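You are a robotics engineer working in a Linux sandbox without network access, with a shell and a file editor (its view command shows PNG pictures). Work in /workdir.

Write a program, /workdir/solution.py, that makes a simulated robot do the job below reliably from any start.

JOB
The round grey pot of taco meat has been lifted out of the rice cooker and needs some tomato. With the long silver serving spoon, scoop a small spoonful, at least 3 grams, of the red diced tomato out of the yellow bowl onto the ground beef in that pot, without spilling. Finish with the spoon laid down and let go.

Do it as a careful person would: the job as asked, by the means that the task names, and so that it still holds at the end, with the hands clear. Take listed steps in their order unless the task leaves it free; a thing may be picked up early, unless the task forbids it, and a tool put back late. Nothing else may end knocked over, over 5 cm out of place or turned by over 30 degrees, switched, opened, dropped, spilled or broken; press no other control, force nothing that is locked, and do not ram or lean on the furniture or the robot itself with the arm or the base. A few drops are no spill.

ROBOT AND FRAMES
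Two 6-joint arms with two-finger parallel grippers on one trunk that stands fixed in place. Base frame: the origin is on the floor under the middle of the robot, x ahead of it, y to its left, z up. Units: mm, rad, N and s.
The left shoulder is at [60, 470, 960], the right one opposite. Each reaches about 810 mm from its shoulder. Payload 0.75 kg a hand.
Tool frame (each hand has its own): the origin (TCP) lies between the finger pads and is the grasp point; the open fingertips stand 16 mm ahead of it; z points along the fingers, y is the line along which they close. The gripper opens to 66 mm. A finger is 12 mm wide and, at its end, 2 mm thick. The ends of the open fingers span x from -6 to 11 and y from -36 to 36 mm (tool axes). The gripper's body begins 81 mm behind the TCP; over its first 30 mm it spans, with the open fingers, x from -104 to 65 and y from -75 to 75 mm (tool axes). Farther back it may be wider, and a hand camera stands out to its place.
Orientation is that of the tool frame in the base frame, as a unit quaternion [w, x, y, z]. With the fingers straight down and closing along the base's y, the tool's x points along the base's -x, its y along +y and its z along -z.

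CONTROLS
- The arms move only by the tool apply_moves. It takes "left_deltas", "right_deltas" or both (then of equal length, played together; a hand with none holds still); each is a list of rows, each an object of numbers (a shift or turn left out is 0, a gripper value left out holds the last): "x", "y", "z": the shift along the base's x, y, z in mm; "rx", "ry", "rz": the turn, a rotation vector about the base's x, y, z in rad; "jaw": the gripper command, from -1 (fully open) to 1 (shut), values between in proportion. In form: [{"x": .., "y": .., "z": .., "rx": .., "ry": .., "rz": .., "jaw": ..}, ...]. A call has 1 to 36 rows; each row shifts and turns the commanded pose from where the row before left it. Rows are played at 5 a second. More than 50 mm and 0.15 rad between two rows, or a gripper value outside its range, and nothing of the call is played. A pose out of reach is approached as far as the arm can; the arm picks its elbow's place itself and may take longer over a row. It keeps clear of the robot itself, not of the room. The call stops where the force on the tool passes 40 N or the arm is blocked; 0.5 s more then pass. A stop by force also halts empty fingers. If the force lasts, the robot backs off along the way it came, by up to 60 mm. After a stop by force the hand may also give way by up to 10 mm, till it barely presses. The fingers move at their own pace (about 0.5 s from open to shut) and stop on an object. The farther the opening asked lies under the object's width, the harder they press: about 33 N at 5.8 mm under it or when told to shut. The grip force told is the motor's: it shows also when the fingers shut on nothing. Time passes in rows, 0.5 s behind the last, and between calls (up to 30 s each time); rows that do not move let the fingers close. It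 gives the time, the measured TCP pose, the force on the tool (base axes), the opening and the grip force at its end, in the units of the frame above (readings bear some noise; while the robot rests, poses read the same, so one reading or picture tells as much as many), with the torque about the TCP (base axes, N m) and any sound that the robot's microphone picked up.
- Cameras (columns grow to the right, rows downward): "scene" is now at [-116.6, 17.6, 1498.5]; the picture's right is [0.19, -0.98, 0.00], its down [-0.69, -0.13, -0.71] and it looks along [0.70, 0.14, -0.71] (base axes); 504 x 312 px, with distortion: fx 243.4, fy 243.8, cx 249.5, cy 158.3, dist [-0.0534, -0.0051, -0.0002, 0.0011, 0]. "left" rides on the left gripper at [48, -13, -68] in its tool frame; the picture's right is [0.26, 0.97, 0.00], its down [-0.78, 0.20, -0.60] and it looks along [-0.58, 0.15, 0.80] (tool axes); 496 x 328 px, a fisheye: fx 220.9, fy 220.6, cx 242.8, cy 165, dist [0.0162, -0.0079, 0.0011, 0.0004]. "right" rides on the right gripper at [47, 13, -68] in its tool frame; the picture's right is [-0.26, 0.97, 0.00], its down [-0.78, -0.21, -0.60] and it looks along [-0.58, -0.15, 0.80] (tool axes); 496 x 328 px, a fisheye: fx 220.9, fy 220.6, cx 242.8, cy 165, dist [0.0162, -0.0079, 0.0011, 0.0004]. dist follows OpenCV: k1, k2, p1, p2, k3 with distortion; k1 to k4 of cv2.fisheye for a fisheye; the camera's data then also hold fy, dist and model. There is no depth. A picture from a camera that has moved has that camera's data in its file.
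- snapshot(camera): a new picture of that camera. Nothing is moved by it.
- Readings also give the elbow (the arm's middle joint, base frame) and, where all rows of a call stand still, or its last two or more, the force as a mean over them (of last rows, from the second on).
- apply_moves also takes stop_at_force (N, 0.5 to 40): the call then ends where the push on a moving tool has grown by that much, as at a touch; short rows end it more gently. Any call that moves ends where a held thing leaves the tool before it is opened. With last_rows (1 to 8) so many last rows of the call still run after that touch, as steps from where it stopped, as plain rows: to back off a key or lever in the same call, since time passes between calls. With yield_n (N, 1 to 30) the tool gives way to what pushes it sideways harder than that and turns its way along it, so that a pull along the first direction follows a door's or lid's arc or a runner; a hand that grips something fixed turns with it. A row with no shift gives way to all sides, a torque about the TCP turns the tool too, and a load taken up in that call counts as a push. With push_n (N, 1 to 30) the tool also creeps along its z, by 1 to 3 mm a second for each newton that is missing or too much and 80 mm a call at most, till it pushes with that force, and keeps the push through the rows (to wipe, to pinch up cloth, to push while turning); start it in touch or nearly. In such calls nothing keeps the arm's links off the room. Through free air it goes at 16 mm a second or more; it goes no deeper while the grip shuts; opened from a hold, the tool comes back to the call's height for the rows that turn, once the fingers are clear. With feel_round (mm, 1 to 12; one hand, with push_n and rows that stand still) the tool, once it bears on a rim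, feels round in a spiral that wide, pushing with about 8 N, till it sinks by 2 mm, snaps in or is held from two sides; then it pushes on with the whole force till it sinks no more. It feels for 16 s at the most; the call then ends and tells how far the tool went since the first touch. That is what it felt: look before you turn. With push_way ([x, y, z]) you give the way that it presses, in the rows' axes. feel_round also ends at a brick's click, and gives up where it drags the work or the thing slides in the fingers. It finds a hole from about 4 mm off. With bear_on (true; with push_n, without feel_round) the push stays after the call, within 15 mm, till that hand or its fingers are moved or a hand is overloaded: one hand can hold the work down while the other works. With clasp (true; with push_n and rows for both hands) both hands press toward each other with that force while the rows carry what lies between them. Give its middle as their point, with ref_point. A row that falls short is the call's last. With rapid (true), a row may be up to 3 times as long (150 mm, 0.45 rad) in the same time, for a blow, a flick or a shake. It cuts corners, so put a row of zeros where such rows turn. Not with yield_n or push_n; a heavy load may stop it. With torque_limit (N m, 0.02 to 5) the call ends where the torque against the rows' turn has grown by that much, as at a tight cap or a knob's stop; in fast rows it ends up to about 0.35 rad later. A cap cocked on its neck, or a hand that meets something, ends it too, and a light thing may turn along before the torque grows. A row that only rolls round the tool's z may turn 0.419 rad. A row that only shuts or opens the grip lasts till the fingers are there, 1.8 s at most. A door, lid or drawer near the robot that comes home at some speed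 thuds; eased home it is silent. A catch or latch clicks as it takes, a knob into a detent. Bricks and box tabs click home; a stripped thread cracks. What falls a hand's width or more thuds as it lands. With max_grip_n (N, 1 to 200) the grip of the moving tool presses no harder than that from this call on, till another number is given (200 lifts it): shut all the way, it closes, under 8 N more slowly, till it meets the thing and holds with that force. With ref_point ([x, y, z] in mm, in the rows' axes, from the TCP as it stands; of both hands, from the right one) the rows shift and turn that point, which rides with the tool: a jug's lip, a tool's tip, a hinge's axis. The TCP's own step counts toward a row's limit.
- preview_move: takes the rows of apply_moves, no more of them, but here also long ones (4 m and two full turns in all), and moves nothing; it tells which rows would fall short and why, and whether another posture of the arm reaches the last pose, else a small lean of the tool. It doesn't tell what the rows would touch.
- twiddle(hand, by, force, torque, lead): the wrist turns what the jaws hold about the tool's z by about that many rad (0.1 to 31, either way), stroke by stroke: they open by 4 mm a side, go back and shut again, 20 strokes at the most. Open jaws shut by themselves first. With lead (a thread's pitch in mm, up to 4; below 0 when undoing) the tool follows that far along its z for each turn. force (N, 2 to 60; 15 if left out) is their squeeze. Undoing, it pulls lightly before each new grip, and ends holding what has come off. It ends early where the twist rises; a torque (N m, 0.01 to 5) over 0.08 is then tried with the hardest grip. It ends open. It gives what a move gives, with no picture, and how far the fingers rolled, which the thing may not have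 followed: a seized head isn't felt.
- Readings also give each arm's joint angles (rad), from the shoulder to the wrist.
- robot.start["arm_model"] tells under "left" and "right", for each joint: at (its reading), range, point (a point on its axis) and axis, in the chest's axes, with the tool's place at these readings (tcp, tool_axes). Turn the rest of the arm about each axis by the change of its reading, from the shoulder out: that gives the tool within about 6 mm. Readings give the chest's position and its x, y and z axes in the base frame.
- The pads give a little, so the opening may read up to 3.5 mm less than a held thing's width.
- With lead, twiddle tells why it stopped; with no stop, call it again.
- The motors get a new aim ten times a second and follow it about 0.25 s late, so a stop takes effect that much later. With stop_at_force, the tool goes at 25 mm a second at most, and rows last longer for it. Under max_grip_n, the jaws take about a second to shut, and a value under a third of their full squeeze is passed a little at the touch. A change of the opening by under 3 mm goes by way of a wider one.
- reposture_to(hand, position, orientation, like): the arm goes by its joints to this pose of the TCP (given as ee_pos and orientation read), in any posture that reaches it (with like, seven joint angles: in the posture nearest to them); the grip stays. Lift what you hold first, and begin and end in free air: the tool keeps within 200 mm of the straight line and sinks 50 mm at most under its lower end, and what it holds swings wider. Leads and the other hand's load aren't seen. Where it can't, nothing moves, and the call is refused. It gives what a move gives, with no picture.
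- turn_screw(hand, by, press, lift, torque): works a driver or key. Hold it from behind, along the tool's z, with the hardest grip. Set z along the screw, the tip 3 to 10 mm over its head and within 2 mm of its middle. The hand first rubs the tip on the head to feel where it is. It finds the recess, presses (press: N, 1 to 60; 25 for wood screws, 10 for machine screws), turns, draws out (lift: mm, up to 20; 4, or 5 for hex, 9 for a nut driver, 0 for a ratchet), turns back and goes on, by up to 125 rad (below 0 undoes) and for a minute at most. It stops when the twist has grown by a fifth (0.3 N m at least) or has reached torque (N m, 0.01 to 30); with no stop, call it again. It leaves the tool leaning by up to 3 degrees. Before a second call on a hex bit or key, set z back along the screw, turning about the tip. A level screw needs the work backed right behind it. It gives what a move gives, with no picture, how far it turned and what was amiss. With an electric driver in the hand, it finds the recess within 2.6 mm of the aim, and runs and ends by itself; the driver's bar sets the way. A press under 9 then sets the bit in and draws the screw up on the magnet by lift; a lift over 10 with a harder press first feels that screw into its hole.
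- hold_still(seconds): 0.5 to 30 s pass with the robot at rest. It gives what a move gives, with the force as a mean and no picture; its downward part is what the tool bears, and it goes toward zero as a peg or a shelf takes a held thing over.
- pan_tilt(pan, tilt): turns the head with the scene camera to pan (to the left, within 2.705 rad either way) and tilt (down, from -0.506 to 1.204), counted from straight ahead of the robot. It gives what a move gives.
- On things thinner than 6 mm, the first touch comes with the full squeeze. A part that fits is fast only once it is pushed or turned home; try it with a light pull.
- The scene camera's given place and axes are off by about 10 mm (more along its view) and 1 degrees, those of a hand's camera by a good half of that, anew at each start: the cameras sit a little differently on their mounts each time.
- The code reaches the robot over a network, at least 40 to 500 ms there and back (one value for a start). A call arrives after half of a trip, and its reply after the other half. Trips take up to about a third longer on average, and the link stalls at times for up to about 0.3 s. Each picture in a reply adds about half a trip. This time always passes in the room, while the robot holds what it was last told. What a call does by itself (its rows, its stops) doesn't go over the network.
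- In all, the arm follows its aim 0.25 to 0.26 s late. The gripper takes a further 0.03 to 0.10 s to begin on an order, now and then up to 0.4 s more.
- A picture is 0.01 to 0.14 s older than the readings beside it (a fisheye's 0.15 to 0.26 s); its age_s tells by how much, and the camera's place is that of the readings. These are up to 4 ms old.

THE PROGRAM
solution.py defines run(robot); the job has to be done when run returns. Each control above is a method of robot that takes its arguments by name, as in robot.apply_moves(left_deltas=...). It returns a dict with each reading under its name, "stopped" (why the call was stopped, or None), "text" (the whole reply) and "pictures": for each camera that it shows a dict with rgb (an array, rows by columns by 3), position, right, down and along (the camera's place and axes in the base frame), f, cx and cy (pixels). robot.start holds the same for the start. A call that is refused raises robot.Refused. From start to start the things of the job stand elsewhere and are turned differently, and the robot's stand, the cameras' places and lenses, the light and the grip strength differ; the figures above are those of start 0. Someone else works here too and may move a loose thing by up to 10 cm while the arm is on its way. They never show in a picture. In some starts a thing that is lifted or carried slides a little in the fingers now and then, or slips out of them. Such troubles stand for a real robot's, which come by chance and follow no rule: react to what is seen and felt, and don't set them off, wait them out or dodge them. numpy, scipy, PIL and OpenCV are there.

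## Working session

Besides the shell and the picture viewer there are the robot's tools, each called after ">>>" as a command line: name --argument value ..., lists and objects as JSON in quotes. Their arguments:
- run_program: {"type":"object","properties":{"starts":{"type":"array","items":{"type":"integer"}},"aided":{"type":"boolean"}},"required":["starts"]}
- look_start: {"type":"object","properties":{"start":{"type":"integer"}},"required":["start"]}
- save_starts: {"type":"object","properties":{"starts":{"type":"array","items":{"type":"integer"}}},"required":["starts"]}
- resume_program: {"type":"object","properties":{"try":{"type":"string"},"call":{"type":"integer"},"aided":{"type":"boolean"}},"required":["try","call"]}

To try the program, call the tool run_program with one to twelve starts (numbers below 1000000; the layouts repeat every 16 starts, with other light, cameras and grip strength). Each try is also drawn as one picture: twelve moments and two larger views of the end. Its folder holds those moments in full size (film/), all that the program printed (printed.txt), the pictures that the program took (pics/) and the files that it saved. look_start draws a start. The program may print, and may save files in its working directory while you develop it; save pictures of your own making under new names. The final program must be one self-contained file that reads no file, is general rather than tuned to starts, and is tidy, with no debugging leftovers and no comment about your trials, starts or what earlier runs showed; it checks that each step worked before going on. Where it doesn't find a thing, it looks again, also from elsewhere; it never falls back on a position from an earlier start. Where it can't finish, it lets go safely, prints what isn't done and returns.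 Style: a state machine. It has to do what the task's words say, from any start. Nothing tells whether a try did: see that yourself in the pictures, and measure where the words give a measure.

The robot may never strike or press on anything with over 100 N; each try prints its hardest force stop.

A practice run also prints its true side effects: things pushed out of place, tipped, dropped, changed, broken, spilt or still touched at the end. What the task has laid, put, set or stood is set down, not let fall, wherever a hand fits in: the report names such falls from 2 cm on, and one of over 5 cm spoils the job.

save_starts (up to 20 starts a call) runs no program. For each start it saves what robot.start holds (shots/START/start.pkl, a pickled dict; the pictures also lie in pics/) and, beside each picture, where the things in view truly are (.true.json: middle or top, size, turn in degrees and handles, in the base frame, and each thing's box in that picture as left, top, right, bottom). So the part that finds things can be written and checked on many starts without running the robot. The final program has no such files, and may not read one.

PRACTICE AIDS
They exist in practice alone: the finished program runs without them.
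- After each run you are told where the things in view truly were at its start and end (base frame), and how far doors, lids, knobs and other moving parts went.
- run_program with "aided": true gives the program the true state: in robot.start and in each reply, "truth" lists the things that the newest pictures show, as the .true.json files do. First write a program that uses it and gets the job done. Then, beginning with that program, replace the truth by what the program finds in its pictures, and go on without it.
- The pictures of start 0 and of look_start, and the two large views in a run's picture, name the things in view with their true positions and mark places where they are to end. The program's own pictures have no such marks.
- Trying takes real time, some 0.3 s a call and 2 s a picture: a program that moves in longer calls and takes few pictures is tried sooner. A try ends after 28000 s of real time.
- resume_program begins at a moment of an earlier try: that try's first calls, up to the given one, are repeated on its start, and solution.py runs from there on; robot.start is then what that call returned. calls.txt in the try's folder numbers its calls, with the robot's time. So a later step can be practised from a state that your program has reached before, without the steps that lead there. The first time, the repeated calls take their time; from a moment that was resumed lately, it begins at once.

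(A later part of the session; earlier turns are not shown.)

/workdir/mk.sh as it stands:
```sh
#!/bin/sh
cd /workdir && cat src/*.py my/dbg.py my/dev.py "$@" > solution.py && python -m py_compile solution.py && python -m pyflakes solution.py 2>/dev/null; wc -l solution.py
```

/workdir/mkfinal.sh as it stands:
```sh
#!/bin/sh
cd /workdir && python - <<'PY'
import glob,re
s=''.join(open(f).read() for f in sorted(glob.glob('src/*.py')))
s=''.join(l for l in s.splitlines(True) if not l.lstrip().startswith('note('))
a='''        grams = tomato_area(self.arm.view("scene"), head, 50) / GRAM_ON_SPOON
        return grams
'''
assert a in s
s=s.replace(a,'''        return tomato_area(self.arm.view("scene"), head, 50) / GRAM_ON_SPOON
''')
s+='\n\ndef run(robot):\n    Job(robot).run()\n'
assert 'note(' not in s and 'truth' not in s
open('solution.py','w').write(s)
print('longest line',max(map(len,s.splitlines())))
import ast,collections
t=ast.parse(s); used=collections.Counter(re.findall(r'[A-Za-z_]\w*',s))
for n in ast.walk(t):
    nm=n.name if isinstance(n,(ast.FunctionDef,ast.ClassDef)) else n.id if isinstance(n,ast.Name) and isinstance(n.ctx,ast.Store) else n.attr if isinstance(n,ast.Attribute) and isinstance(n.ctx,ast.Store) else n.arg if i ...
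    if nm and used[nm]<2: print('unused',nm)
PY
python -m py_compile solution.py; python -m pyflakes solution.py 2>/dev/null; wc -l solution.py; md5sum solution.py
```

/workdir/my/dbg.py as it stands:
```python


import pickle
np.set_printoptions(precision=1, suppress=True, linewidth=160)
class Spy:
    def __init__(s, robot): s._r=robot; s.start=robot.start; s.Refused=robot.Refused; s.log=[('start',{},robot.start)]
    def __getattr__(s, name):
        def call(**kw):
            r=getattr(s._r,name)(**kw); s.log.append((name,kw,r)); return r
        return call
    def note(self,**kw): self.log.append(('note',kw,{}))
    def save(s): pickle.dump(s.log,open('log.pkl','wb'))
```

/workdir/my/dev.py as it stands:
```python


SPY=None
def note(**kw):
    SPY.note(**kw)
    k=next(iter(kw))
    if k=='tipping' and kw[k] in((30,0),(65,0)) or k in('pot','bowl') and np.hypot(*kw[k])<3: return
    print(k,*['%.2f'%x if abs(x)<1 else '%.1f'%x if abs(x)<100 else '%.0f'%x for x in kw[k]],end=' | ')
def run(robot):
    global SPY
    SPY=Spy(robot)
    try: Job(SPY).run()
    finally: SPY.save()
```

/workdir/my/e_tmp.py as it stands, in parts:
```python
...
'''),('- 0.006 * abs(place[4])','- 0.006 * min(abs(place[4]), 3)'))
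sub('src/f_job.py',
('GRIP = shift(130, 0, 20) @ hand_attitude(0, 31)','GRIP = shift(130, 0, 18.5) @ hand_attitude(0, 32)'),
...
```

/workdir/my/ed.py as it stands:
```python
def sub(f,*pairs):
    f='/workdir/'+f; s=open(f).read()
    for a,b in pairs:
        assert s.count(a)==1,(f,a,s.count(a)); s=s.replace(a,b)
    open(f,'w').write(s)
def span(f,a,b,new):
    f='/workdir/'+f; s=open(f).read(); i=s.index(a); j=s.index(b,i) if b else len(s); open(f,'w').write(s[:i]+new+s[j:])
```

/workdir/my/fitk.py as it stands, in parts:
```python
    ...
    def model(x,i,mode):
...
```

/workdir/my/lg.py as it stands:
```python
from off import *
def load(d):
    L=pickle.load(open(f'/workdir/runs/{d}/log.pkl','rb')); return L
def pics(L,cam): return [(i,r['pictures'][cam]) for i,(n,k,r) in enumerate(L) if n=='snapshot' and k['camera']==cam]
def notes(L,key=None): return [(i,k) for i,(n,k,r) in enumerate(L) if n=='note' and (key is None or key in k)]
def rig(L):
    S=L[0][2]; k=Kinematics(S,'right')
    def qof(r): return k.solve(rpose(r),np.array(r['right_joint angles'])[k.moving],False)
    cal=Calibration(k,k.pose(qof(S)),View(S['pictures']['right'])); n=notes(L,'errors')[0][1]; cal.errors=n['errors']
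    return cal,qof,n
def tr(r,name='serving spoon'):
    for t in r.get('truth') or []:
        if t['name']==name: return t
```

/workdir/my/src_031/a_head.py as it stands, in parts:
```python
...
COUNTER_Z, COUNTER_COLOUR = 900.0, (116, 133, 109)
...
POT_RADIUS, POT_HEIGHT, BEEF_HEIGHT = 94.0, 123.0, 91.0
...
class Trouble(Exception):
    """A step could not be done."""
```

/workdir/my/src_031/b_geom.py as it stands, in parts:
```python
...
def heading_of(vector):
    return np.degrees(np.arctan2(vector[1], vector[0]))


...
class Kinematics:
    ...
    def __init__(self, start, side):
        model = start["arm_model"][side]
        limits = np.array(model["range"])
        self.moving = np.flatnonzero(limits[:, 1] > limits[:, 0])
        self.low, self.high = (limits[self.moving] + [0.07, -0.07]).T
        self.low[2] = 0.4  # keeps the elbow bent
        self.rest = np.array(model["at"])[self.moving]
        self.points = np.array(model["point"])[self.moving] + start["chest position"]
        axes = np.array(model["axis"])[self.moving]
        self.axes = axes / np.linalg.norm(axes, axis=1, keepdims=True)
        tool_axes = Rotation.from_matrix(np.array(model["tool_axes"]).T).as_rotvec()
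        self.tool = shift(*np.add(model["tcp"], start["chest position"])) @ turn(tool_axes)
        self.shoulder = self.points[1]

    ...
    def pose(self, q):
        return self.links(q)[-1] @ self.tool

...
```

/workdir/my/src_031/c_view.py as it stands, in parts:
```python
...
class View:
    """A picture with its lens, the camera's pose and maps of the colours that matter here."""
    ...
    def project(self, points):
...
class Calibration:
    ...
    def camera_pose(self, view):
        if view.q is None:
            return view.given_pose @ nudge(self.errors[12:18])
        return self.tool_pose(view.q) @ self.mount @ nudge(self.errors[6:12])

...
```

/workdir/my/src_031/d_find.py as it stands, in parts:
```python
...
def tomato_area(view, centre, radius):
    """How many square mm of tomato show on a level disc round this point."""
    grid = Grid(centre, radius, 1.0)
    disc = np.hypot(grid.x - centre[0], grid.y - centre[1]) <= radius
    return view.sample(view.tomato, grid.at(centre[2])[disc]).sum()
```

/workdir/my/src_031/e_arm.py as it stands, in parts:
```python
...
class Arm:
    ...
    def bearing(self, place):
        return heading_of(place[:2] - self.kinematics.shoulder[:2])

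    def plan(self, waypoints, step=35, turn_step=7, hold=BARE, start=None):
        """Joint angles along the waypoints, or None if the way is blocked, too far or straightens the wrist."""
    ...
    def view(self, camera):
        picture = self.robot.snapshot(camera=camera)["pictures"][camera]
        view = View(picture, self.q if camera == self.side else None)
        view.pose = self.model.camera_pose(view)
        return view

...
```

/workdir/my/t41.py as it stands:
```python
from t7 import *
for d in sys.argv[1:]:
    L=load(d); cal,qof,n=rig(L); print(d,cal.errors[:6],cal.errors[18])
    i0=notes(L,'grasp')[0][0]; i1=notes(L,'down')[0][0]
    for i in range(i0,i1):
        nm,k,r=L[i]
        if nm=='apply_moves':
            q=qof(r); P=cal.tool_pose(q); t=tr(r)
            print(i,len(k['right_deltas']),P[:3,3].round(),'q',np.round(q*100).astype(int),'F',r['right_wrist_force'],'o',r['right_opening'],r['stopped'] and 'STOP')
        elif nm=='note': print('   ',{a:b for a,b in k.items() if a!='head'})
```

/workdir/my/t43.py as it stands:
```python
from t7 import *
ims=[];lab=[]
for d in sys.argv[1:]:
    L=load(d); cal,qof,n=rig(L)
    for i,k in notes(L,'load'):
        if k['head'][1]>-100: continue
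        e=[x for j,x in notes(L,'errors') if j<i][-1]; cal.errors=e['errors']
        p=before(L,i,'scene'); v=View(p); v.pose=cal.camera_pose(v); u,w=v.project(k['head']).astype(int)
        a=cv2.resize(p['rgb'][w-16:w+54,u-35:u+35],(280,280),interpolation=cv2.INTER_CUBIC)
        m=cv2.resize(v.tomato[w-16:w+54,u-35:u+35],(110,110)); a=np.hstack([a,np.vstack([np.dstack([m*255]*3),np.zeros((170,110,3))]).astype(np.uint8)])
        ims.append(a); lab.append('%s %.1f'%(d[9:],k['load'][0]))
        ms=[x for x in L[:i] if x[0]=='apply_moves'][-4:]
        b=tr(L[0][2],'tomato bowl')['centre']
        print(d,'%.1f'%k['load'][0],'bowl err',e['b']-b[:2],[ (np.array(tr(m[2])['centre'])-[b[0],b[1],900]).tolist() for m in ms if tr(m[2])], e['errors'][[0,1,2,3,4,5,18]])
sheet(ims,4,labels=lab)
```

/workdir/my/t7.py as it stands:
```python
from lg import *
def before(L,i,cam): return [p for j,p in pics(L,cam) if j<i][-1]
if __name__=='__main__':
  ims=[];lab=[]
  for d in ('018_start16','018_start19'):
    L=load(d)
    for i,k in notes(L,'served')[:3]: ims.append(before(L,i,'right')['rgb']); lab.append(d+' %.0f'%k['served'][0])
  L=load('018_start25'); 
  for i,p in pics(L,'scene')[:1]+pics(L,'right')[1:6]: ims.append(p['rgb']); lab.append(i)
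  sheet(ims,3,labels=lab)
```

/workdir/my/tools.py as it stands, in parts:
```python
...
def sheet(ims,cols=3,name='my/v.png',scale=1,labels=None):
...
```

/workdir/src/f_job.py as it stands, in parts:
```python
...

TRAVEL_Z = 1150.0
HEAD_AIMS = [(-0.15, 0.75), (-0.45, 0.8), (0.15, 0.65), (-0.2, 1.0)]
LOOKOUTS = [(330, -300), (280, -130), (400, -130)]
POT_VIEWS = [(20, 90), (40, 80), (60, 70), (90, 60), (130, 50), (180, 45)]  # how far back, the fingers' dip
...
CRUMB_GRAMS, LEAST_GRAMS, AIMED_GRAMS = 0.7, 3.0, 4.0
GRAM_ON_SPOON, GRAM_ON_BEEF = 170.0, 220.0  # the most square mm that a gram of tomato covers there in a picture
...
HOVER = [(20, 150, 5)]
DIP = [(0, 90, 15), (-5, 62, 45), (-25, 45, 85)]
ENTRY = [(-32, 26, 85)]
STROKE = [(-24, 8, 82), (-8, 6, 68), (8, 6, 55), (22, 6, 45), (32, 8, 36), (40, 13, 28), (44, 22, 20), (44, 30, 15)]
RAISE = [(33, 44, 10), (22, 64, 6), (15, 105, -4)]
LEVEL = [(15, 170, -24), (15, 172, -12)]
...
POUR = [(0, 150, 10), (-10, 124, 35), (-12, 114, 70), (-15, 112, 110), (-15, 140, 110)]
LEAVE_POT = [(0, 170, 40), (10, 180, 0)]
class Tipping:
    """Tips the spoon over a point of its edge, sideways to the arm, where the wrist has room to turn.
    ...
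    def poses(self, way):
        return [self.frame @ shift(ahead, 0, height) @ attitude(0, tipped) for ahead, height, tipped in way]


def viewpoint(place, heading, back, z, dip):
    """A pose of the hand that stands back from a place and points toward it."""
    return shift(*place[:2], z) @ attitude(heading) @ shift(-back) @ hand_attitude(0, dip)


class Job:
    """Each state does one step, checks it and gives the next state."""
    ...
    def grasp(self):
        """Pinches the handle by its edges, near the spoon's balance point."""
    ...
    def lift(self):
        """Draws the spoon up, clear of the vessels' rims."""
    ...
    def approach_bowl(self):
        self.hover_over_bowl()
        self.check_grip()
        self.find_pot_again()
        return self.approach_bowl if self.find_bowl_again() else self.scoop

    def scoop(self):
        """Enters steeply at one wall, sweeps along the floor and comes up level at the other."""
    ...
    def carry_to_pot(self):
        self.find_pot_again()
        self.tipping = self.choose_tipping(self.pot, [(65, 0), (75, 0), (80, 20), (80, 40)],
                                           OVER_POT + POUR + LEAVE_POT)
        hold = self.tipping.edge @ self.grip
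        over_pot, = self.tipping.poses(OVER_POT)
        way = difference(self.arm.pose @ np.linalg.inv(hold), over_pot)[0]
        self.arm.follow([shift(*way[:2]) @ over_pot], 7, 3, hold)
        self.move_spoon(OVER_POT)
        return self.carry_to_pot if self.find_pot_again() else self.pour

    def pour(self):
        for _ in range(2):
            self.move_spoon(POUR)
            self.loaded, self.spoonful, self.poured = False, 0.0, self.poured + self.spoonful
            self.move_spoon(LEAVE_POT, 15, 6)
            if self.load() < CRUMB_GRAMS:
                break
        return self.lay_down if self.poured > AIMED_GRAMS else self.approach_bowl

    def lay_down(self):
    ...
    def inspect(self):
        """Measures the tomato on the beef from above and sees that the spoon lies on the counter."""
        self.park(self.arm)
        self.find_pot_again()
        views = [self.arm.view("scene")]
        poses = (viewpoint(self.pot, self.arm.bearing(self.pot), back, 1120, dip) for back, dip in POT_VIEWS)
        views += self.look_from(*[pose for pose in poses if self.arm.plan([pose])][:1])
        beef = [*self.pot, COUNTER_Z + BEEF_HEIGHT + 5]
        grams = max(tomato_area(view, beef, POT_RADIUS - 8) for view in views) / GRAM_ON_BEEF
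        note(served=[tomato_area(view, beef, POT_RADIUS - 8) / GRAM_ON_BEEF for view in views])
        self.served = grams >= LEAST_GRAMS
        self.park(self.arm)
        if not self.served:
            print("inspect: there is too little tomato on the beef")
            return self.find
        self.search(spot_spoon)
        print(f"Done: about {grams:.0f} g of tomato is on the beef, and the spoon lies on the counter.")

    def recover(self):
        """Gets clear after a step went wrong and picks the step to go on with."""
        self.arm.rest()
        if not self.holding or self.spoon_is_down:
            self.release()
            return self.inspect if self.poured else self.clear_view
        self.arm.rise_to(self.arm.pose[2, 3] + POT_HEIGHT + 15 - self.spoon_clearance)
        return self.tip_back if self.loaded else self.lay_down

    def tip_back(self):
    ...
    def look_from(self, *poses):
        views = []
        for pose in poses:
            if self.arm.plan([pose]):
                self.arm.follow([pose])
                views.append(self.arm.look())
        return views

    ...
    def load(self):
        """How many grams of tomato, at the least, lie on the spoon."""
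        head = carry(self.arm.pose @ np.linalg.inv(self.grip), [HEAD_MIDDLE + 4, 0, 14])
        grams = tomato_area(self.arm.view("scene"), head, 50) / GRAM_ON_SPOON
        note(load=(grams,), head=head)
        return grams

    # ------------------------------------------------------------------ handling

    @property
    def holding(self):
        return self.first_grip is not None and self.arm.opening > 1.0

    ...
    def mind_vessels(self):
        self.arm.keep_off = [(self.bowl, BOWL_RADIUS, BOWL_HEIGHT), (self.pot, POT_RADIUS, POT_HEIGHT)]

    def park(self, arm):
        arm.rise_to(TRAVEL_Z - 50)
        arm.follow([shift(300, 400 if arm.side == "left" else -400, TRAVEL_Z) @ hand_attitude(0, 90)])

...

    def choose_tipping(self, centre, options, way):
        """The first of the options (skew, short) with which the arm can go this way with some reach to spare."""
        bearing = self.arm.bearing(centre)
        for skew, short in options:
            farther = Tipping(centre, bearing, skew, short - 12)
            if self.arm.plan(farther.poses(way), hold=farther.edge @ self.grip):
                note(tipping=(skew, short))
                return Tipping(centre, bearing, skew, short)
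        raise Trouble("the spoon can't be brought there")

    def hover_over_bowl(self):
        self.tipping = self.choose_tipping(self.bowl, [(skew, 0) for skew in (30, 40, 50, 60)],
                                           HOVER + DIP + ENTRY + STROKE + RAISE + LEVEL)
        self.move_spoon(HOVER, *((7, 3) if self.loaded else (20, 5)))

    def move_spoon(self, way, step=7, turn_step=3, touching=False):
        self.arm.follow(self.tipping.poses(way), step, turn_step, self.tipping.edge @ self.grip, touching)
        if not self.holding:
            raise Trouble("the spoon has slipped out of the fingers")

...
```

View /workdir/my/v.png

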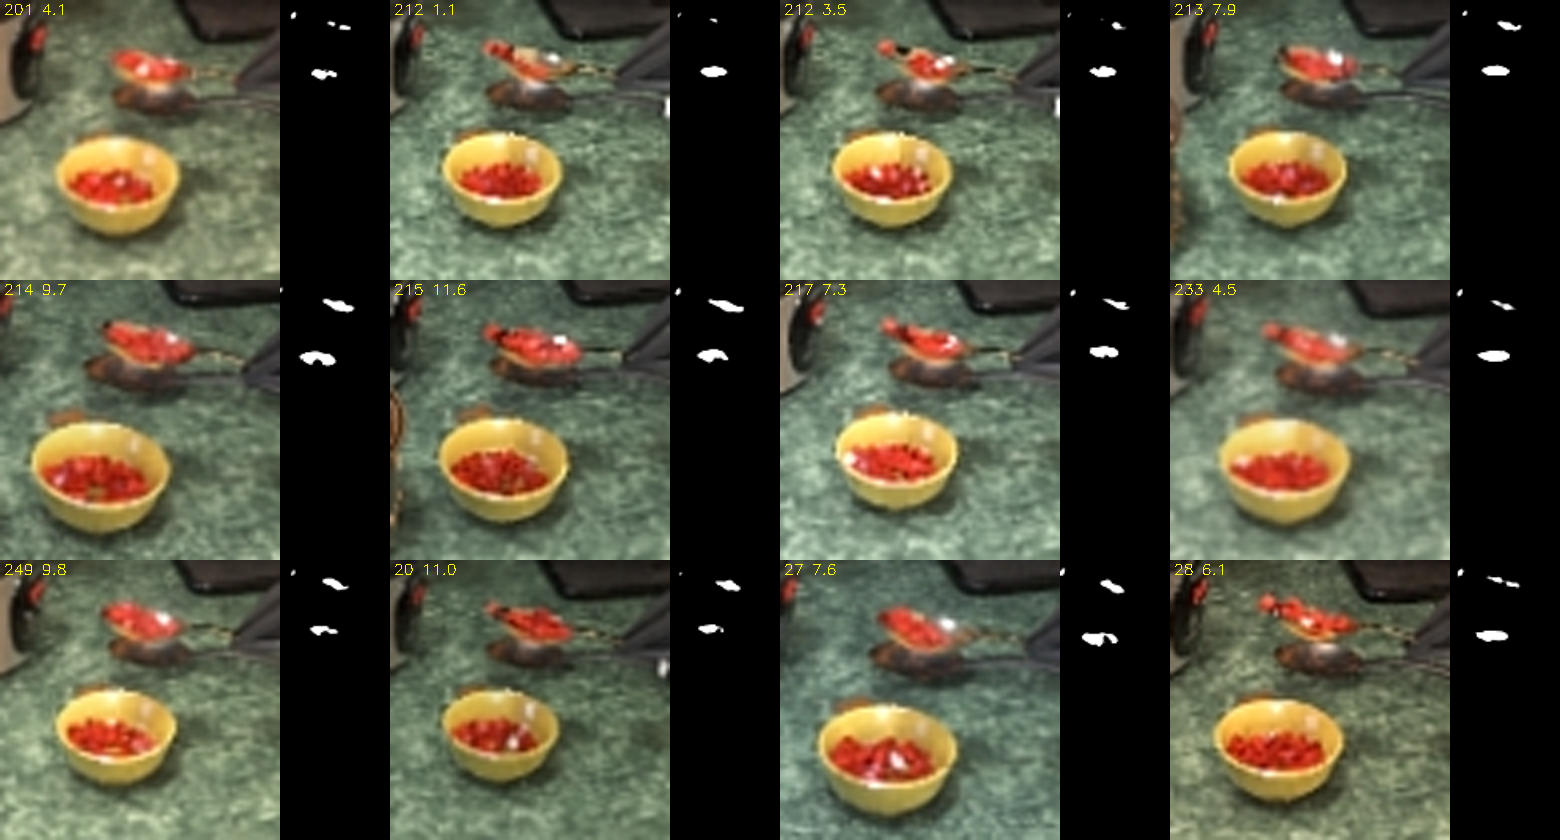

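```bash
cd /workdir/my && python - <<'EOF'
from ed import *
sub('src/b_geom.py',('self.low[2] = 0.4  # keeps the elbow bent','self.low[2] = 0.6  # with the elbow any straighter, friction reads as a great force on the tool'))
span('src/f_job.py','    def choose_tipping(','    def move_spoon(','''    def choose_tipping(self, centre, options, way):
        """The first of the options (skew, short) that leaves reach to spare on this way, or else the best."""
        def elbow_bend(tipping):
            path = self.arm.plan(tipping.poses(way), hold=tipping.edge @ self.grip)
            return min(EASY_ELBOW, *(q[2] for q in path)) if path else 0.0

        best = max((Tipping(centre, self.arm.bearing(centre), *option) for option in options), key=elbow_bend)
        note(tipping=(round(-heading_of(best.edge[:, 0])), 0))
        if not elbow_bend(best):
            raise Trouble("the spoon can't be brought there")
        return best

    def hover_over_bowl(self):
        self.tipping = self.choose_tipping(self.bowl, [(skew, 0) for skew in (30, 34, 40, 50, 60)],
                                           HOVER + DIP + ENTRY + STROKE + RAISE + LEVEL)
        self.move_spoon(HOVER, *((7, 3) if self.loaded else (20, 5)))

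''')
sub('src/f_job.py',
('TRAVEL_Z = 1150.0\n','TRAVEL_Z = 1150.0\nEASY_ELBOW = 0.85\n'),
('[(65, 0), (75, 0), (80, 20), (80, 40)]','[(65, 0), (70, 0), (75, 0), (80, 20), (80, 40)]'),
('''        return self.lay_down if self.poured > AIMED_GRAMS else self.approach_bowl
''','''        enough = max(self.poured, self.on_beef(self.arm.view("scene"))) > AIMED_GRAMS
        return self.lay_down if enough else self.approach_bowl
'''),
('''        beef = [*self.pot, COUNTER_Z + BEEF_HEIGHT + 5]
        grams = max(tomato_area(view, beef, POT_RADIUS - 8) for view in views) / GRAM_ON_BEEF
        note(served=[tomato_area(view, beef, POT_RADIUS - 8) / GRAM_ON_BEEF for view in views])
''','''        grams = max(self.on_beef(view) for view in views)
        note(served=[self.on_beef(view) for view in views])
'''),
('''        return grams

''','''        return grams

    def on_beef(self, view):
        """How many grams of tomato, at the least, lie in the pot."""
        return tomato_area(view, [*self.pot, COUNTER_Z + BEEF_HEIGHT + 5], POT_RADIUS - 8) / GRAM_ON_BEEF

'''),
('''        return self.tip_back if self.loaded else self.lay_down
''','''        if self.spoonful > CRUMB_GRAMS and self.visits[self.carry_to_pot] < 3:
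            return self.carry_to_pot
        return self.tip_back if self.loaded else self.lay_down
'''))
EOF
cat > k9.py <<'EOF'
from k7 import *
import time
LAY2=[((340,-143),(520,-180),(510,31)),((390,-143),(570,-180),(564,47)),((440,-143),(620,-180),(604,61)),((440,-143),(620,-180),(612,15)),((440,-193),(620,-230),(612,31))]
off.note=lambda **k: print(k['tipping'][0],end=' ') if 'tipping' in k else None
for s,b,p in LAY2:
  for op in (8.8,7.6):
    J=Job(Rb); J.bowl,J.pot=np.array(b,float),np.array(p,float); J.mind_vessels(); J.arm.model.errors[:6]=[-.4,-.1,.5,2.4,-1.7,.7]; J.arm.model.errors[18]=2.5
    J.spoon=np.r_[s[0]+53,s[1],0,0,0.]; J.park(J.arm); 
    be=J.arm.bearing(J.bowl); n=len(J.look_from(viewpoint(s, 75, 90, 1075, 72),viewpoint(J.bowl, be + 20, 100, 1100, 70),viewpoint(J.bowl, be - 10, 110, 1075, 75),viewpoint(s,-25,100,1075,70),viewpoint(s,0,30,1070,100),viewpoint(s,0,35,990,98)))
    J.grasp(); J.lift(); J.arm.opening=op; J.visits[J.lift]=5; t=time.process_time(); print(b,p,op,'views',n,end=' skews ')
    J.approach_bowl(); t1=time.process_time()-t; J.scoop(); J.carry_to_pot(); J.move_spoon(POUR+LEAVE_POT); J.lay_down(); J.park(J.arm)
    ok=[(k,round(J.arm.plan([v])[-1][2],2)) for k in POT_VIEWS for v in [viewpoint(J.pot,J.arm.bearing(J.pot),k[0],1120,k[1])] if J.arm.plan([v])]
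    print(ok[:1],'%.2fs'%t1)
EOF
python k9.py
```

```text
(520, -180) (510, 31) 8.8 views 6 skews 30 65 [((90, 60), np.float64(0.7))] 0.25s
(520, -180) (510, 31) 7.6 views 6 skews 30 65 [((90, 60), np.float64(0.7))] 0.24s
(570, -180) (564, 47) 8.8 views 6 skews 30 65 [((130, 50), np.float64(0.99))] 0.24s
(570, -180) (564, 47) 7.6 views 6 skews 30 65 [((130, 50), np.float64(0.99))] 0.20s
(620, -180) (604, 61) 8.8 views 6 skews 30 70 [((130, 50), np.float64(0.64))] 0.22s
(620, -180) (604, 61) 7.6 views 6 skews 34 75 [((130, 50), np.float64(0.64))] 0.21s
(620, -180) (612, 15) 8.8 views 6 skews 30 65 [((130, 50), np.float64(0.89))] 0.22s
(620, -180) (612, 15) 7.6 views 6 skews 34 65 [((130, 50), np.float64(0.89))] 0.21s
(620, -230) (612, 31) 8.8 views 6 skews 30 65 [((130, 50), np.float64(0.8))] 0.20s
(620, -230) (612, 31) 7.6 views 6 skews 30 70 [((130, 50), np.float64(0.8))] 0.19s
```

```bash
cd /workdir && cat > my/inj3.py <<'EOF'


def run(robot):
    global SPY, EASY_ELBOW
    SPY=Spy(robot); job=Job(SPY)
    T={t['name']:t['centre'] for t in robot.start['truth']}
    key=(round(T['inner pot'][0]),round(T['inner pot'][1])); print(key)
    if key in((598,48),(596,29)): EASY_ELBOW=0.98
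    if key in((506,5),(564,47)):
        ct=Job.choose_tipping
        Job.choose_tipping=lambda s,c,o,w: ct(s,c,o[2:] if c is s.pot else o[1:],w)
    if key==(506,5):
        pour=Job.pour; k=[0]
        def pour2(self):
            k[0]+=1
            if k[0]==1: self.move_spoon(POUR[:2]); raise Trouble('injected')
            return pour(self)
        Job.pour=pour2
    try: job.run()
    finally: SPY.save()
EOF
./mk.sh my/inj3.py
```

```text
1053 solution.py
```

>>> run_program --starts '[217,220,222,227,218,265]' --aided true

```text
start 217: the program ran to its end; ended at 132 s after 76 calls; force stops 0; side effects: none; picture: runs/034_start217/film.png
truly, at the start (base frame, mm): serving spoon middle [440.0, -143.0, 910.0], turned 0.0 degrees; tomato bowl middle [620.0, -180.0, 926.0], turned -90.0 degrees; inner pot middle [604.0, 61.0, 962.0], turned 86.0 degrees
truly, at the end (base frame, mm): serving spoon middle [442.0, -119.0, 910.0], turned 2.0 degrees; tomato bowl middle [616.0, -175.0, 926.0], turned -90.0 degrees; inner pot middle [604.0, 61.0, 962.0], turned 86.0 degrees; small bowl middle [670.0, 445.0, 920.0], turned -90.0 degrees
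truly, parts that move: packet drawer slides from 0 (shut) to 340 (open) mm: 0 at the start, 0 to 0 on the way, 0 at the end; linen drawer slides from 0 (shut) to 340 (open) mm: 0 at the start, 0 to 0 on the way, 0 at the end; lid release button slides from 0 (shut) to 4 (open) mm: -0 at the start, -0 to -0 on the way, -0 at the end; cook button slides from 0 (shut) to 2 (open) mm: -0 at the start, -0 to -0 on the way, -0 at the end; warm button slides from 0 (shut) to 2 (open) mm: -0 at the start, -0 to -0 on the way, -0 at the end; black air fryer heat dial turns from 0 (shut) to 240 (open) degrees: 0 at the start, 0 to 0 on the way, 0 at the end; rice cooker lid turns from 0 (shut) to 91 (open) degrees: 91 at the start, 91 to 91 on the way, 91 at the end
(604, 61)
survey 0.39 0.46 -3.0 -0.50 4.0 0.00 | confirm -2.4 -0.20 0.42 | confirm -8.5 -0.24 0.31 | grasp -1.6 0.52 -0.40 | tipping 34.0 0.00 | load 9.5 | tipping 70.0 0.00 | load 0.00 | down -1.3 0.12 2.6 | served 10.1 11.0 | Done: about 11 g of tomato is on the beef, and the spoon lies on the counter.

start 220: the program ran to its end; ended at 136 s after 77 calls; force stops 0; side effects: none; picture: runs/034_start220/film.png
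truly, at the start (base frame, mm): serving spoon middle [440.0, -143.0, 910.0], turned 0.0 degrees; tomato bowl middle [620.0, -180.0, 926.0], turned -90.0 degrees; inner pot middle [598.0, 48.0, 962.0], turned -173.0 degrees
truly, at the end (base frame, mm): serving spoon middle [438.0, -120.0, 910.0], turned 0.0 degrees; tomato bowl middle [619.0, -179.0, 926.0], turned -90.0 degrees; inner pot middle [598.0, 48.0, 962.0], turned -173.0 degrees; small bowl middle [670.0, 445.0, 920.0], turned -90.0 degrees
truly, parts that move: packet drawer slides from 0 (shut) to 340 (open) mm: 0 at the start, 0 to 0 on the way, 0 at the end; linen drawer slides from 0 (shut) to 340 (open) mm: 0 at the start, 0 to 0 on the way, 0 at the end; lid release button slides from 0 (shut) to 4 (open) mm: -0 at the start, -0 to -0 on the way, -0 at the end; cook button slides from 0 (shut) to 2 (open) mm: -0 at the start, -0 to -0 on the way, -0 at the end; warm button slides from 0 (shut) to 2 (open) mm: -0 at the start, -0 to -0 on the way, -0 at the end; black air fryer heat dial turns from 0 (shut) to 240 (open) degrees: 0 at the start, 0 to 0 on the way, 0 at the end; rice cooker lid turns from 0 (shut) to 91 (open) degrees: 91 at the start, 91 to 91 on the way, 91 at the end
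(598, 48)
survey 0.43 0.48 -2.8 0.50 2.0 -0.12 | confirm 0.00 -0.50 0.43 | confirm 1.0 -0.75 0.29 | grasp 0.62 1.5 -0.18 | tipping 34.0 0.00 | load 10.6 | tipping 70.0 0.00 | load 0.00 | down 0.84 0.40 4.5 | served 7.5 9.5 | Done: about 9 g of tomato is on the beef, and the spoon lies on the counter.

start 222: the program ran to its end; ended at 135 s after 73 calls; force stops 0; side effects: none; picture: runs/034_start222/film.png
truly, at the start (base frame, mm): serving spoon middle [440.0, -143.0, 910.0], turned 0.0 degrees; tomato bowl middle [620.0, -180.0, 926.0], turned -90.0 degrees; inner pot middle [596.0, 29.0, 962.0], turned -80.0 degrees
truly, at the end (base frame, mm): serving spoon middle [438.0, -115.0, 910.0], turned 0.0 degrees; tomato bowl middle [619.0, -180.0, 926.0], turned -90.0 degrees; inner pot middle [596.0, 29.0, 962.0], turned -80.0 degrees; small bowl middle [670.0, 445.0, 920.0], turned -90.0 degrees
truly, parts that move: packet drawer slides from 0 (shut) to 340 (open) mm: 0 at the start, 0 to 0 on the way, 0 at the end; cook button slides from 0 (shut) to 2 (open) mm: -0 at the start, -0 to -0 on the way, -0 at the end; linen drawer slides from 0 (shut) to 340 (open) mm: 0 at the start, 0 to 0 on the way, 0 at the end; lid release button slides from 0 (shut) to 4 (open) mm: -0 at the start, -0 to -0 on the way, -0 at the end; warm button slides from 0 (shut) to 2 (open) mm: -0 at the start, -0 to -0 on the way, -0 at the end; black air fryer heat dial turns from 0 (shut) to 240 (open) degrees: 0 at the start, 0 to 0 on the way, 0 at the end; rice cooker lid turns from 0 (shut) to 91 (open) degrees: 91 at the start, 91 to 91 on the way, 91 at the end
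(596, 29)
survey 0.45 0.47 -3.2 1.8 1.8 0.00 | confirm -5.2 0.69 0.44 | confirm -1.00 0.01 0.26 | grasp -0.38 -0.96 0.83 | tipping 34.0 0.00 | load 14.0 | load 0.00 | down -0.72 0.43 3.1 | served 6.7 8.7 | Done: about 9 g of tomato is on the beef, and the spoon lies on the counter.

start 227: the program ran to its end; ended at 158 s after 85 calls; force stops 0; side effects: none; picture: runs/034_start227/film.png
truly, at the start (base frame, mm): serving spoon middle [340.0, -143.0, 910.0], turned 0.0 degrees; tomato bowl middle [520.0, -180.0, 926.0], turned -90.0 degrees; inner pot middle [506.0, 5.0, 962.0], turned 175.0 degrees; lid release button middle [685.0, 30.0, 1028.0], slid to -0.0 (shut 0.0, open 4.0); linen drawer middle [446.0, -16.0, 742.0], slid to 0.0 (shut 0.0, open 340.0)
truly, at the end (base frame, mm): serving spoon middle [338.0, -120.0, 910.0], turned 1.0 degrees; tomato bowl middle [519.0, -178.0, 926.0], turned -90.0 degrees; inner pot middle [506.0, 5.0, 962.0], turned 175.0 degrees; black air fryer plug middle [540.0, -638.0, 1062.0], turned -180.0 degrees; small bowl middle [570.0, 445.0, 920.0], turned -90.0 degrees; cooking spoon middle [655.0, -365.0, 915.0], turned 68.0 degrees; taco shell middle [602.0, 573.0, 932.0], turned 4.0 degrees; utensil drawer middle [446.0, 406.0, 742.0], slid to 0.0 (shut 0.0, open 340.0); packet drawer middle [446.0, -439.0, 742.0], slid to 0.0 (shut 0.0, open 340.0)
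truly, parts that move: lid release button slides from 0 (shut) to 4 (open) mm: -0 at the start, -0 to -0 on the way, -0 at the end; linen drawer slides from 0 (shut) to 340 (open) mm: 0 at the start, 0 to 0 on the way, 0 at the end; utensil drawer slides from 0 (shut) to 340 (open) mm: 0 at the start, 0 to 0 on the way, 0 at the end; packet drawer slides from 0 (shut) to 340 (open) mm: 0 at the start, 0 to 0 on the way, 0 at the end; rice cooker lid turns from 0 (shut) to 91 (open) degrees: 91 at the start, 91 to 91 on the way, 91 at the end; cook button slides from 0 (shut) to 2 (open) mm: -0 at the start, -0 to -0 on the way, -0 at the end; warm button slides from 0 (shut) to 2 (open) mm: -0 at the start, -0 to -0 on the way, -0 at the end; black air fryer heat dial turns from 0 (shut) to 240 (open) degrees: 0 at the start, 0 to 0 on the way, 0 at the end
(506, 5)
survey 0.53 0.45 -1.2 0.75 2.2 -0.25 | confirm -2.0 -0.46 0.40 | confirm -12.0 0.74 0.28 | grasp -0.54 0.23 0.57 | tipping 34.0 0.00 | load 9.6 | tipping 75.0 0.00 | pour2: injected
tipping 75.0 0.00 | load 0.00 | down 0.22 -0.05 2.7 | served 6.4 7.0 | Done: about 7 g of tomato is on the beef, and the spoon lies on the counter.

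start 218: the program ran to its end; ended at 141 s after 75 calls; force stops 0; side effects: none; picture: runs/034_start218/film.png
truly, at the start (base frame, mm): serving spoon middle [390.0, -143.0, 910.0], turned 0.0 degrees; tomato bowl middle [570.0, -180.0, 926.0], turned -90.0 degrees; inner pot middle [564.0, 47.0, 962.0], turned 180.0 degrees; linen drawer middle [496.0, -16.0, 742.0], slid to 0.0 (shut 0.0, open 340.0)
truly, at the end (base frame, mm): serving spoon middle [384.0, -114.0, 910.0], turned 1.0 degrees; tomato bowl middle [570.0, -180.0, 926.0], turned -90.0 degrees; inner pot middle [564.0, 47.0, 962.0], turned 180.0 degrees; small bowl middle [620.0, 445.0, 920.0], turned -90.0 degrees
truly, parts that move: linen drawer slides from 0 (shut) to 340 (open) mm: 0 at the start, 0 to 0 on the way, 0 at the end; packet drawer slides from 0 (shut) to 340 (open) mm: 0 at the start, 0 to 0 on the way, 0 at the end; lid release button slides from 0 (shut) to 4 (open) mm: -0 at the start, -0 to -0 on the way, -0 at the end; cook button slides from 0 (shut) to 2 (open) mm: -0 at the start, -0 to -0 on the way, -0 at the end; warm button slides from 0 (shut) to 2 (open) mm: -0 at the start, -0 to -0 on the way, -0 at the end; black air fryer heat dial turns from 0 (shut) to 240 (open) degrees: 0 at the start, 0 to 0 on the way, 0 at the end; rice cooker lid turns from 0 (shut) to 91 (open) degrees: 91 at the start, 91 to 91 on the way, 91 at the end
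(564, 47)
survey 0.50 0.46 -1.5 1.0 1.8 0.00 | confirm -3.2 -0.48 0.40 | confirm 5.5 -2.0 0.33 | grasp -0.53 -0.55 -0.01 | tipping 34.0 0.00 | load 10.5 | tipping 75.0 0.00 | load 0.00 | down 0.22 0.59 6.1 | served 9.6 11.8 | Done: about 12 g of tomato is on the beef, and the spoon lies on the counter.

start 265: the program ran to its end; ended at 129 s after 72 calls; force stops 0; side effects: none; picture: runs/034_start265/film.png
truly, at the start (base frame, mm): serving spoon middle [440.0, -143.0, 910.0], turned 0.0 degrees; tomato bowl middle [620.0, -180.0, 926.0], turned -90.0 degrees; inner pot middle [604.0, 61.0, 962.0], turned 86.0 degrees
truly, at the end (base frame, mm): serving spoon middle [419.0, -115.0, 908.0], turned 3.0 degrees; tomato bowl middle [618.0, -186.0, 926.0], turned -85.0 degrees; inner pot middle [604.0, 61.0, 962.0], turned 86.0 degrees; small bowl middle [670.0, 445.0, 920.0], turned -90.0 degrees
truly, parts that move: packet drawer slides from 0 (shut) to 340 (open) mm: 0 at the start, 0 to 0 on the way, 0 at the end; linen drawer slides from 0 (shut) to 340 (open) mm: 0 at the start, 0 to 0 on the way, 0 at the end; lid release button slides from 0 (shut) to 4 (open) mm: -0 at the start, -0 to -0 on the way, -0 at the end; rice cooker lid turns from 0 (shut) to 91 (open) degrees: 91 at the start, 91 to 91 on the way, 91 at the end; cook button slides from 0 (shut) to 2 (open) mm: -0 at the start, -0 to -0 on the way, -0 at the end; warm button slides from 0 (shut) to 2 (open) mm: -0 at the start, -0 to -0 on the way, -0 at the end; black air fryer heat dial turns from 0 (shut) to 240 (open) degrees: 0 at the start, 0 to 0 on the way, 0 at the end
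(604, 61)
survey 0.50 0.40 -2.2 1.0 3.5 0.00 | confirm -5.5 0.20 0.44 | confirm 4.2 -1.2 0.35 | grasp -1.3 -0.14 -1.2 | tipping 34.0 0.00 | load 1.9 | tipping 70.0 0.00 | load 0.00 | down 0.10 1.9 6.6 | served 4.2 5.6 | Done: about 6 g of tomato is on the beef, and the spoon lies on the counter.
```

```bash
cd /workdir && ./mkfinal.sh && cd my && python t15.py 034_start265 034_start217 && python t41.py 034_start265 && python t43.py 034_start265 && python t30.py 034_start{217,220,222,227,218,265}
```

```text
longest line 119
1001 solution.py
87fffc77e10d5d78ca5b6e857947d189  solution.py
034_start265 
39:42s z17 th0 p-0 x128 z12 o8.4 | 43:53s z156 th2 p6 x119 z10 o8.2 | 49:60s z145 th55 p3 x121 z7 o8.2 | 50:68s z69 th19 p0 x120 z7 o8.2 | 53:76s z143 th-11 p4 x119 z10 o8.2 | 60:87s z160 th-4 p8 x109 z11 o7.0 | 73:112s z24 th1 p4 x110 z11 o6.3 | 
52 apply_moves 72.8 tomato bowl [ 620. -181.  926.  -90.] [ 618. -186.  926.  -85.] [601.8, -295.0, 986.4]
75 apply_moves 113.6 serving spoon [ 421. -115.  917.    2.] [ 419. -115.  908.    3.] [444.0, -110.2, 924.6]
034_start217 
42:45s z17 th-0 p0 x130 z11 o8.5 | 51:60s z157 th58 p3 x129 z9 o7.9 | 67:97s z175 th22 p5 x126 z9 o7.9 | 
53 apply_moves 69.9 tomato bowl [ 620. -180.  926.  -90.] [ 616. -175.  926.  -90.] [585.4, -257.3, 961.4]
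79 apply_moves 116.5 serving spoon [ 443. -119.  917.    2.] [ 442. -119.  910.    2.] [446.4, -112.3, 925.4]
034_start265 [-0.6 -0.3  0.7  2.4 -1.9  0.5] 1.465929440807912
    {'grasp': (np.float64(-1.286464540531191), np.float64(-0.1368427827771562), np.float64(-1.1758080554939685))}
39 3 [ 442. -139.  917.] q [ 100   36  193 -152   78  212] F [0.0, 1.5, 4.7] o 8.4 None
40 20 [ 438. -115. 1049.] q [ 104   21  165 -112   95  157] F [0.7, -0.5, -9.5] o 8.4 None
41 8 [ 478. -255. 1118.] q [ 48  -9 168  -2  80  -1] F [1.6, 1.7, -9.4] o 8.4 None
    {'tipping': (34, 0)}
43 12 [ 605. -293. 1056.] q [   4   59  101   94  142 -153] F [-23.3, 0.3, -6.3] o 8.2 None
    {'pot': (np.float64(0.0), np.float64(1.875))}
    {'bowl': (np.float64(-0.75), np.float64(1.0))}
48 24 [ 579. -232. 1065.] q [  62   45  107  -62  123 -117] F [3.2, 0.5, 4.1] o 8.2 None
49 6 [ 583. -240. 1045.] q [  61   44  116  -66  115 -107] F [20.7, 16.0, 5.7] o 8.2 None
50 36 [ 591. -266.  969.] q [  19   50  132   64  102 -162] F [2.5, 1.4, 5.4] o 8.2 None
51 6 [ 591. -269.  963.] q [  14   54  132   83  109 -171] F [-14.4, 0.2, -0.4] o 8.2 None
52 13 [ 610. -298.  993.] q [   0   67  114  109  136 -170] F [-22.4, 1.1, -1.7] o 8.2 None
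53 15 [ 609. -295. 1043.] q [  -1   67  106  118  146 -157] F [1.2, -1.4, -8.2] o 8.2 None
    {'load': (np.float32(1.8917049),)}
    {'pot': (np.float64(0.0), np.float64(0.625))}
    {'tipping': (70, 0)}
59 7 [ 570. -291. 1069.] q [   5   31  149  111  110 -144] F [20.8, 0.6, -0.2] o 8.2 None
60 36 [ 561.  -40. 1060.] q [ 57  56 112  89  71 -96] F [-18.6, -13.7, -3.8] o 7.0 None
    {'pot': (np.float64(0.625), np.float64(2.5))}
63 36 [ 541.    8. 1071.] q [ 100   67   99 -130   84  -41] F [0.1, -1.2, 3.3] o 6.3 None
64 11 [ 532.   21. 1085.] q [ 104   72   96 -152   92  -50] F [-0.1, -0.8, -8.9] o 6.3 None
65 19 [ 565.  -45. 1080.] q [ 60  55  99  54  78 -70] F [9.5, 6.2, 5.8] o 6.3 None
    {'load': (np.float32(0.0),)}
69 12 [ 475. -253. 1134.] q [ 50 -11 165  -7  83  -1] F [13.8, 8.0, 4.9] o 6.3 None
70 13 [ 438. -112.  975.] q [ 105   33  173 -125   92  173] F [0.5, 2.8, 4.3] o 6.3 None
71 5 [ 442. -117.  932.] q [ 103   39  179 -135   86  190] F [1.0, 3.4, 4.7] o 6.3 None
72 2 [ 439. -111.  929.] q [ 104   41  178 -135   86  191] F [-6.2, -14.0, 2.3] o 6.3 None
73 4 [ 441. -111.  924.] q [ 104   42  179 -139   85  194] F [-3.2, -2.5, 7.2] o 6.3 None
034_start265 1.9 bowl err [3.5 4. ] [[-33.0, -99.0, 62.0], [-33.0, -100.0, 54.0], [-16.0, -127.0, 83.0], [-16.0, -123.0, 133.0]] [-0.6 -0.3  0.7  2.4 -1.9  0.5  1.5]
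```

View /workdir/my/v.png

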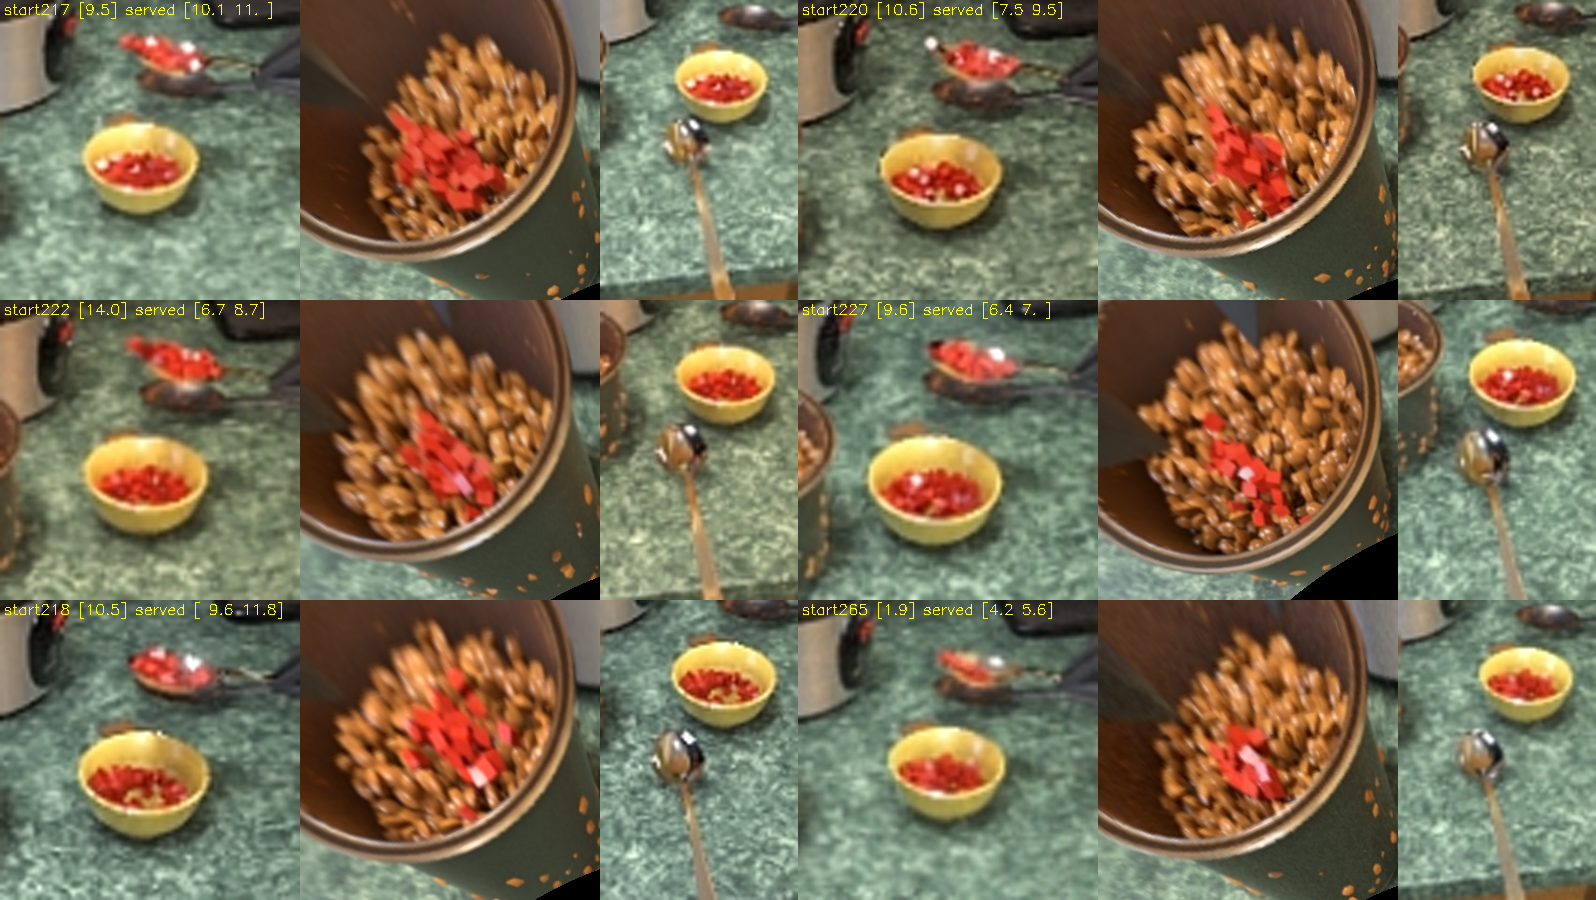

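```bash
cd /workdir/my && cat > t44.py <<'EOF'
from t7 import *
ims=[];lab=[]
for d in sys.argv[1:]:
    L=load(d); cal,qof,n=rig(L)
    for i,k in notes(L,'served'):
        n=[x for j,x in notes(L,'errors') if j<i][-1]; cal.errors=n['errors']
        q=qof([x[2] for x in L[:i] if x[0]=='hold_still'][-1]); p=before(L,i,'right'); v=View(p,q); v.pose=cal.camera_pose(v)
        c=np.r_[n['p'],996]; u,w=v.project(c).astype(int); e=v.pose[:3,3]-c
        s=View(before(L,i,'scene')); es=s.pose[:3,3]-c
        print(d,np.round(k['served'],1),'elev hand %.0f scene %.0f'%(np.degrees(np.arcsin(e[2]/np.linalg.norm(e))),np.degrees(np.arcsin(es[2]/np.linalg.norm(es)))))
        ims.append(cv2.resize(p['rgb'][w-36:w+36,u-54:u+54],(540,360),interpolation=cv2.INTER_LANCZOS4)); lab.append(d+str(np.round(k['served'],1)))
sheet(ims,3,labels=lab)
EOF
python t44.py 033_start212 034_start265 031_start21 031_start22 034_start227; grep -l "served" ../runs/02[4-7]*/printed.txt; tail -n3 ../runs/02[4-7]*/printed.txt | cut -c1-300
```

```text
033_start212 [2.9 2.9] elev hand 32 scene 35
033_start212 [6.7 7.2] elev hand 32 scene 35
034_start265 [4.2 5.6] elev hand 33 scene 35
031_start21 [2.9 5.8] elev hand 33 scene 35
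031_start22 [2.7 5.4] elev hand 41 scene 38
034_start227 [6.4 7. ] elev hand 43 scene 40
==> ../runs/024_start24/printed.txt <==

==> ../runs/025_start20/printed.txt <==

==> ../runs/026_start26/printed.txt <==

==> ../runs/027_start17/printed.txt <==
```

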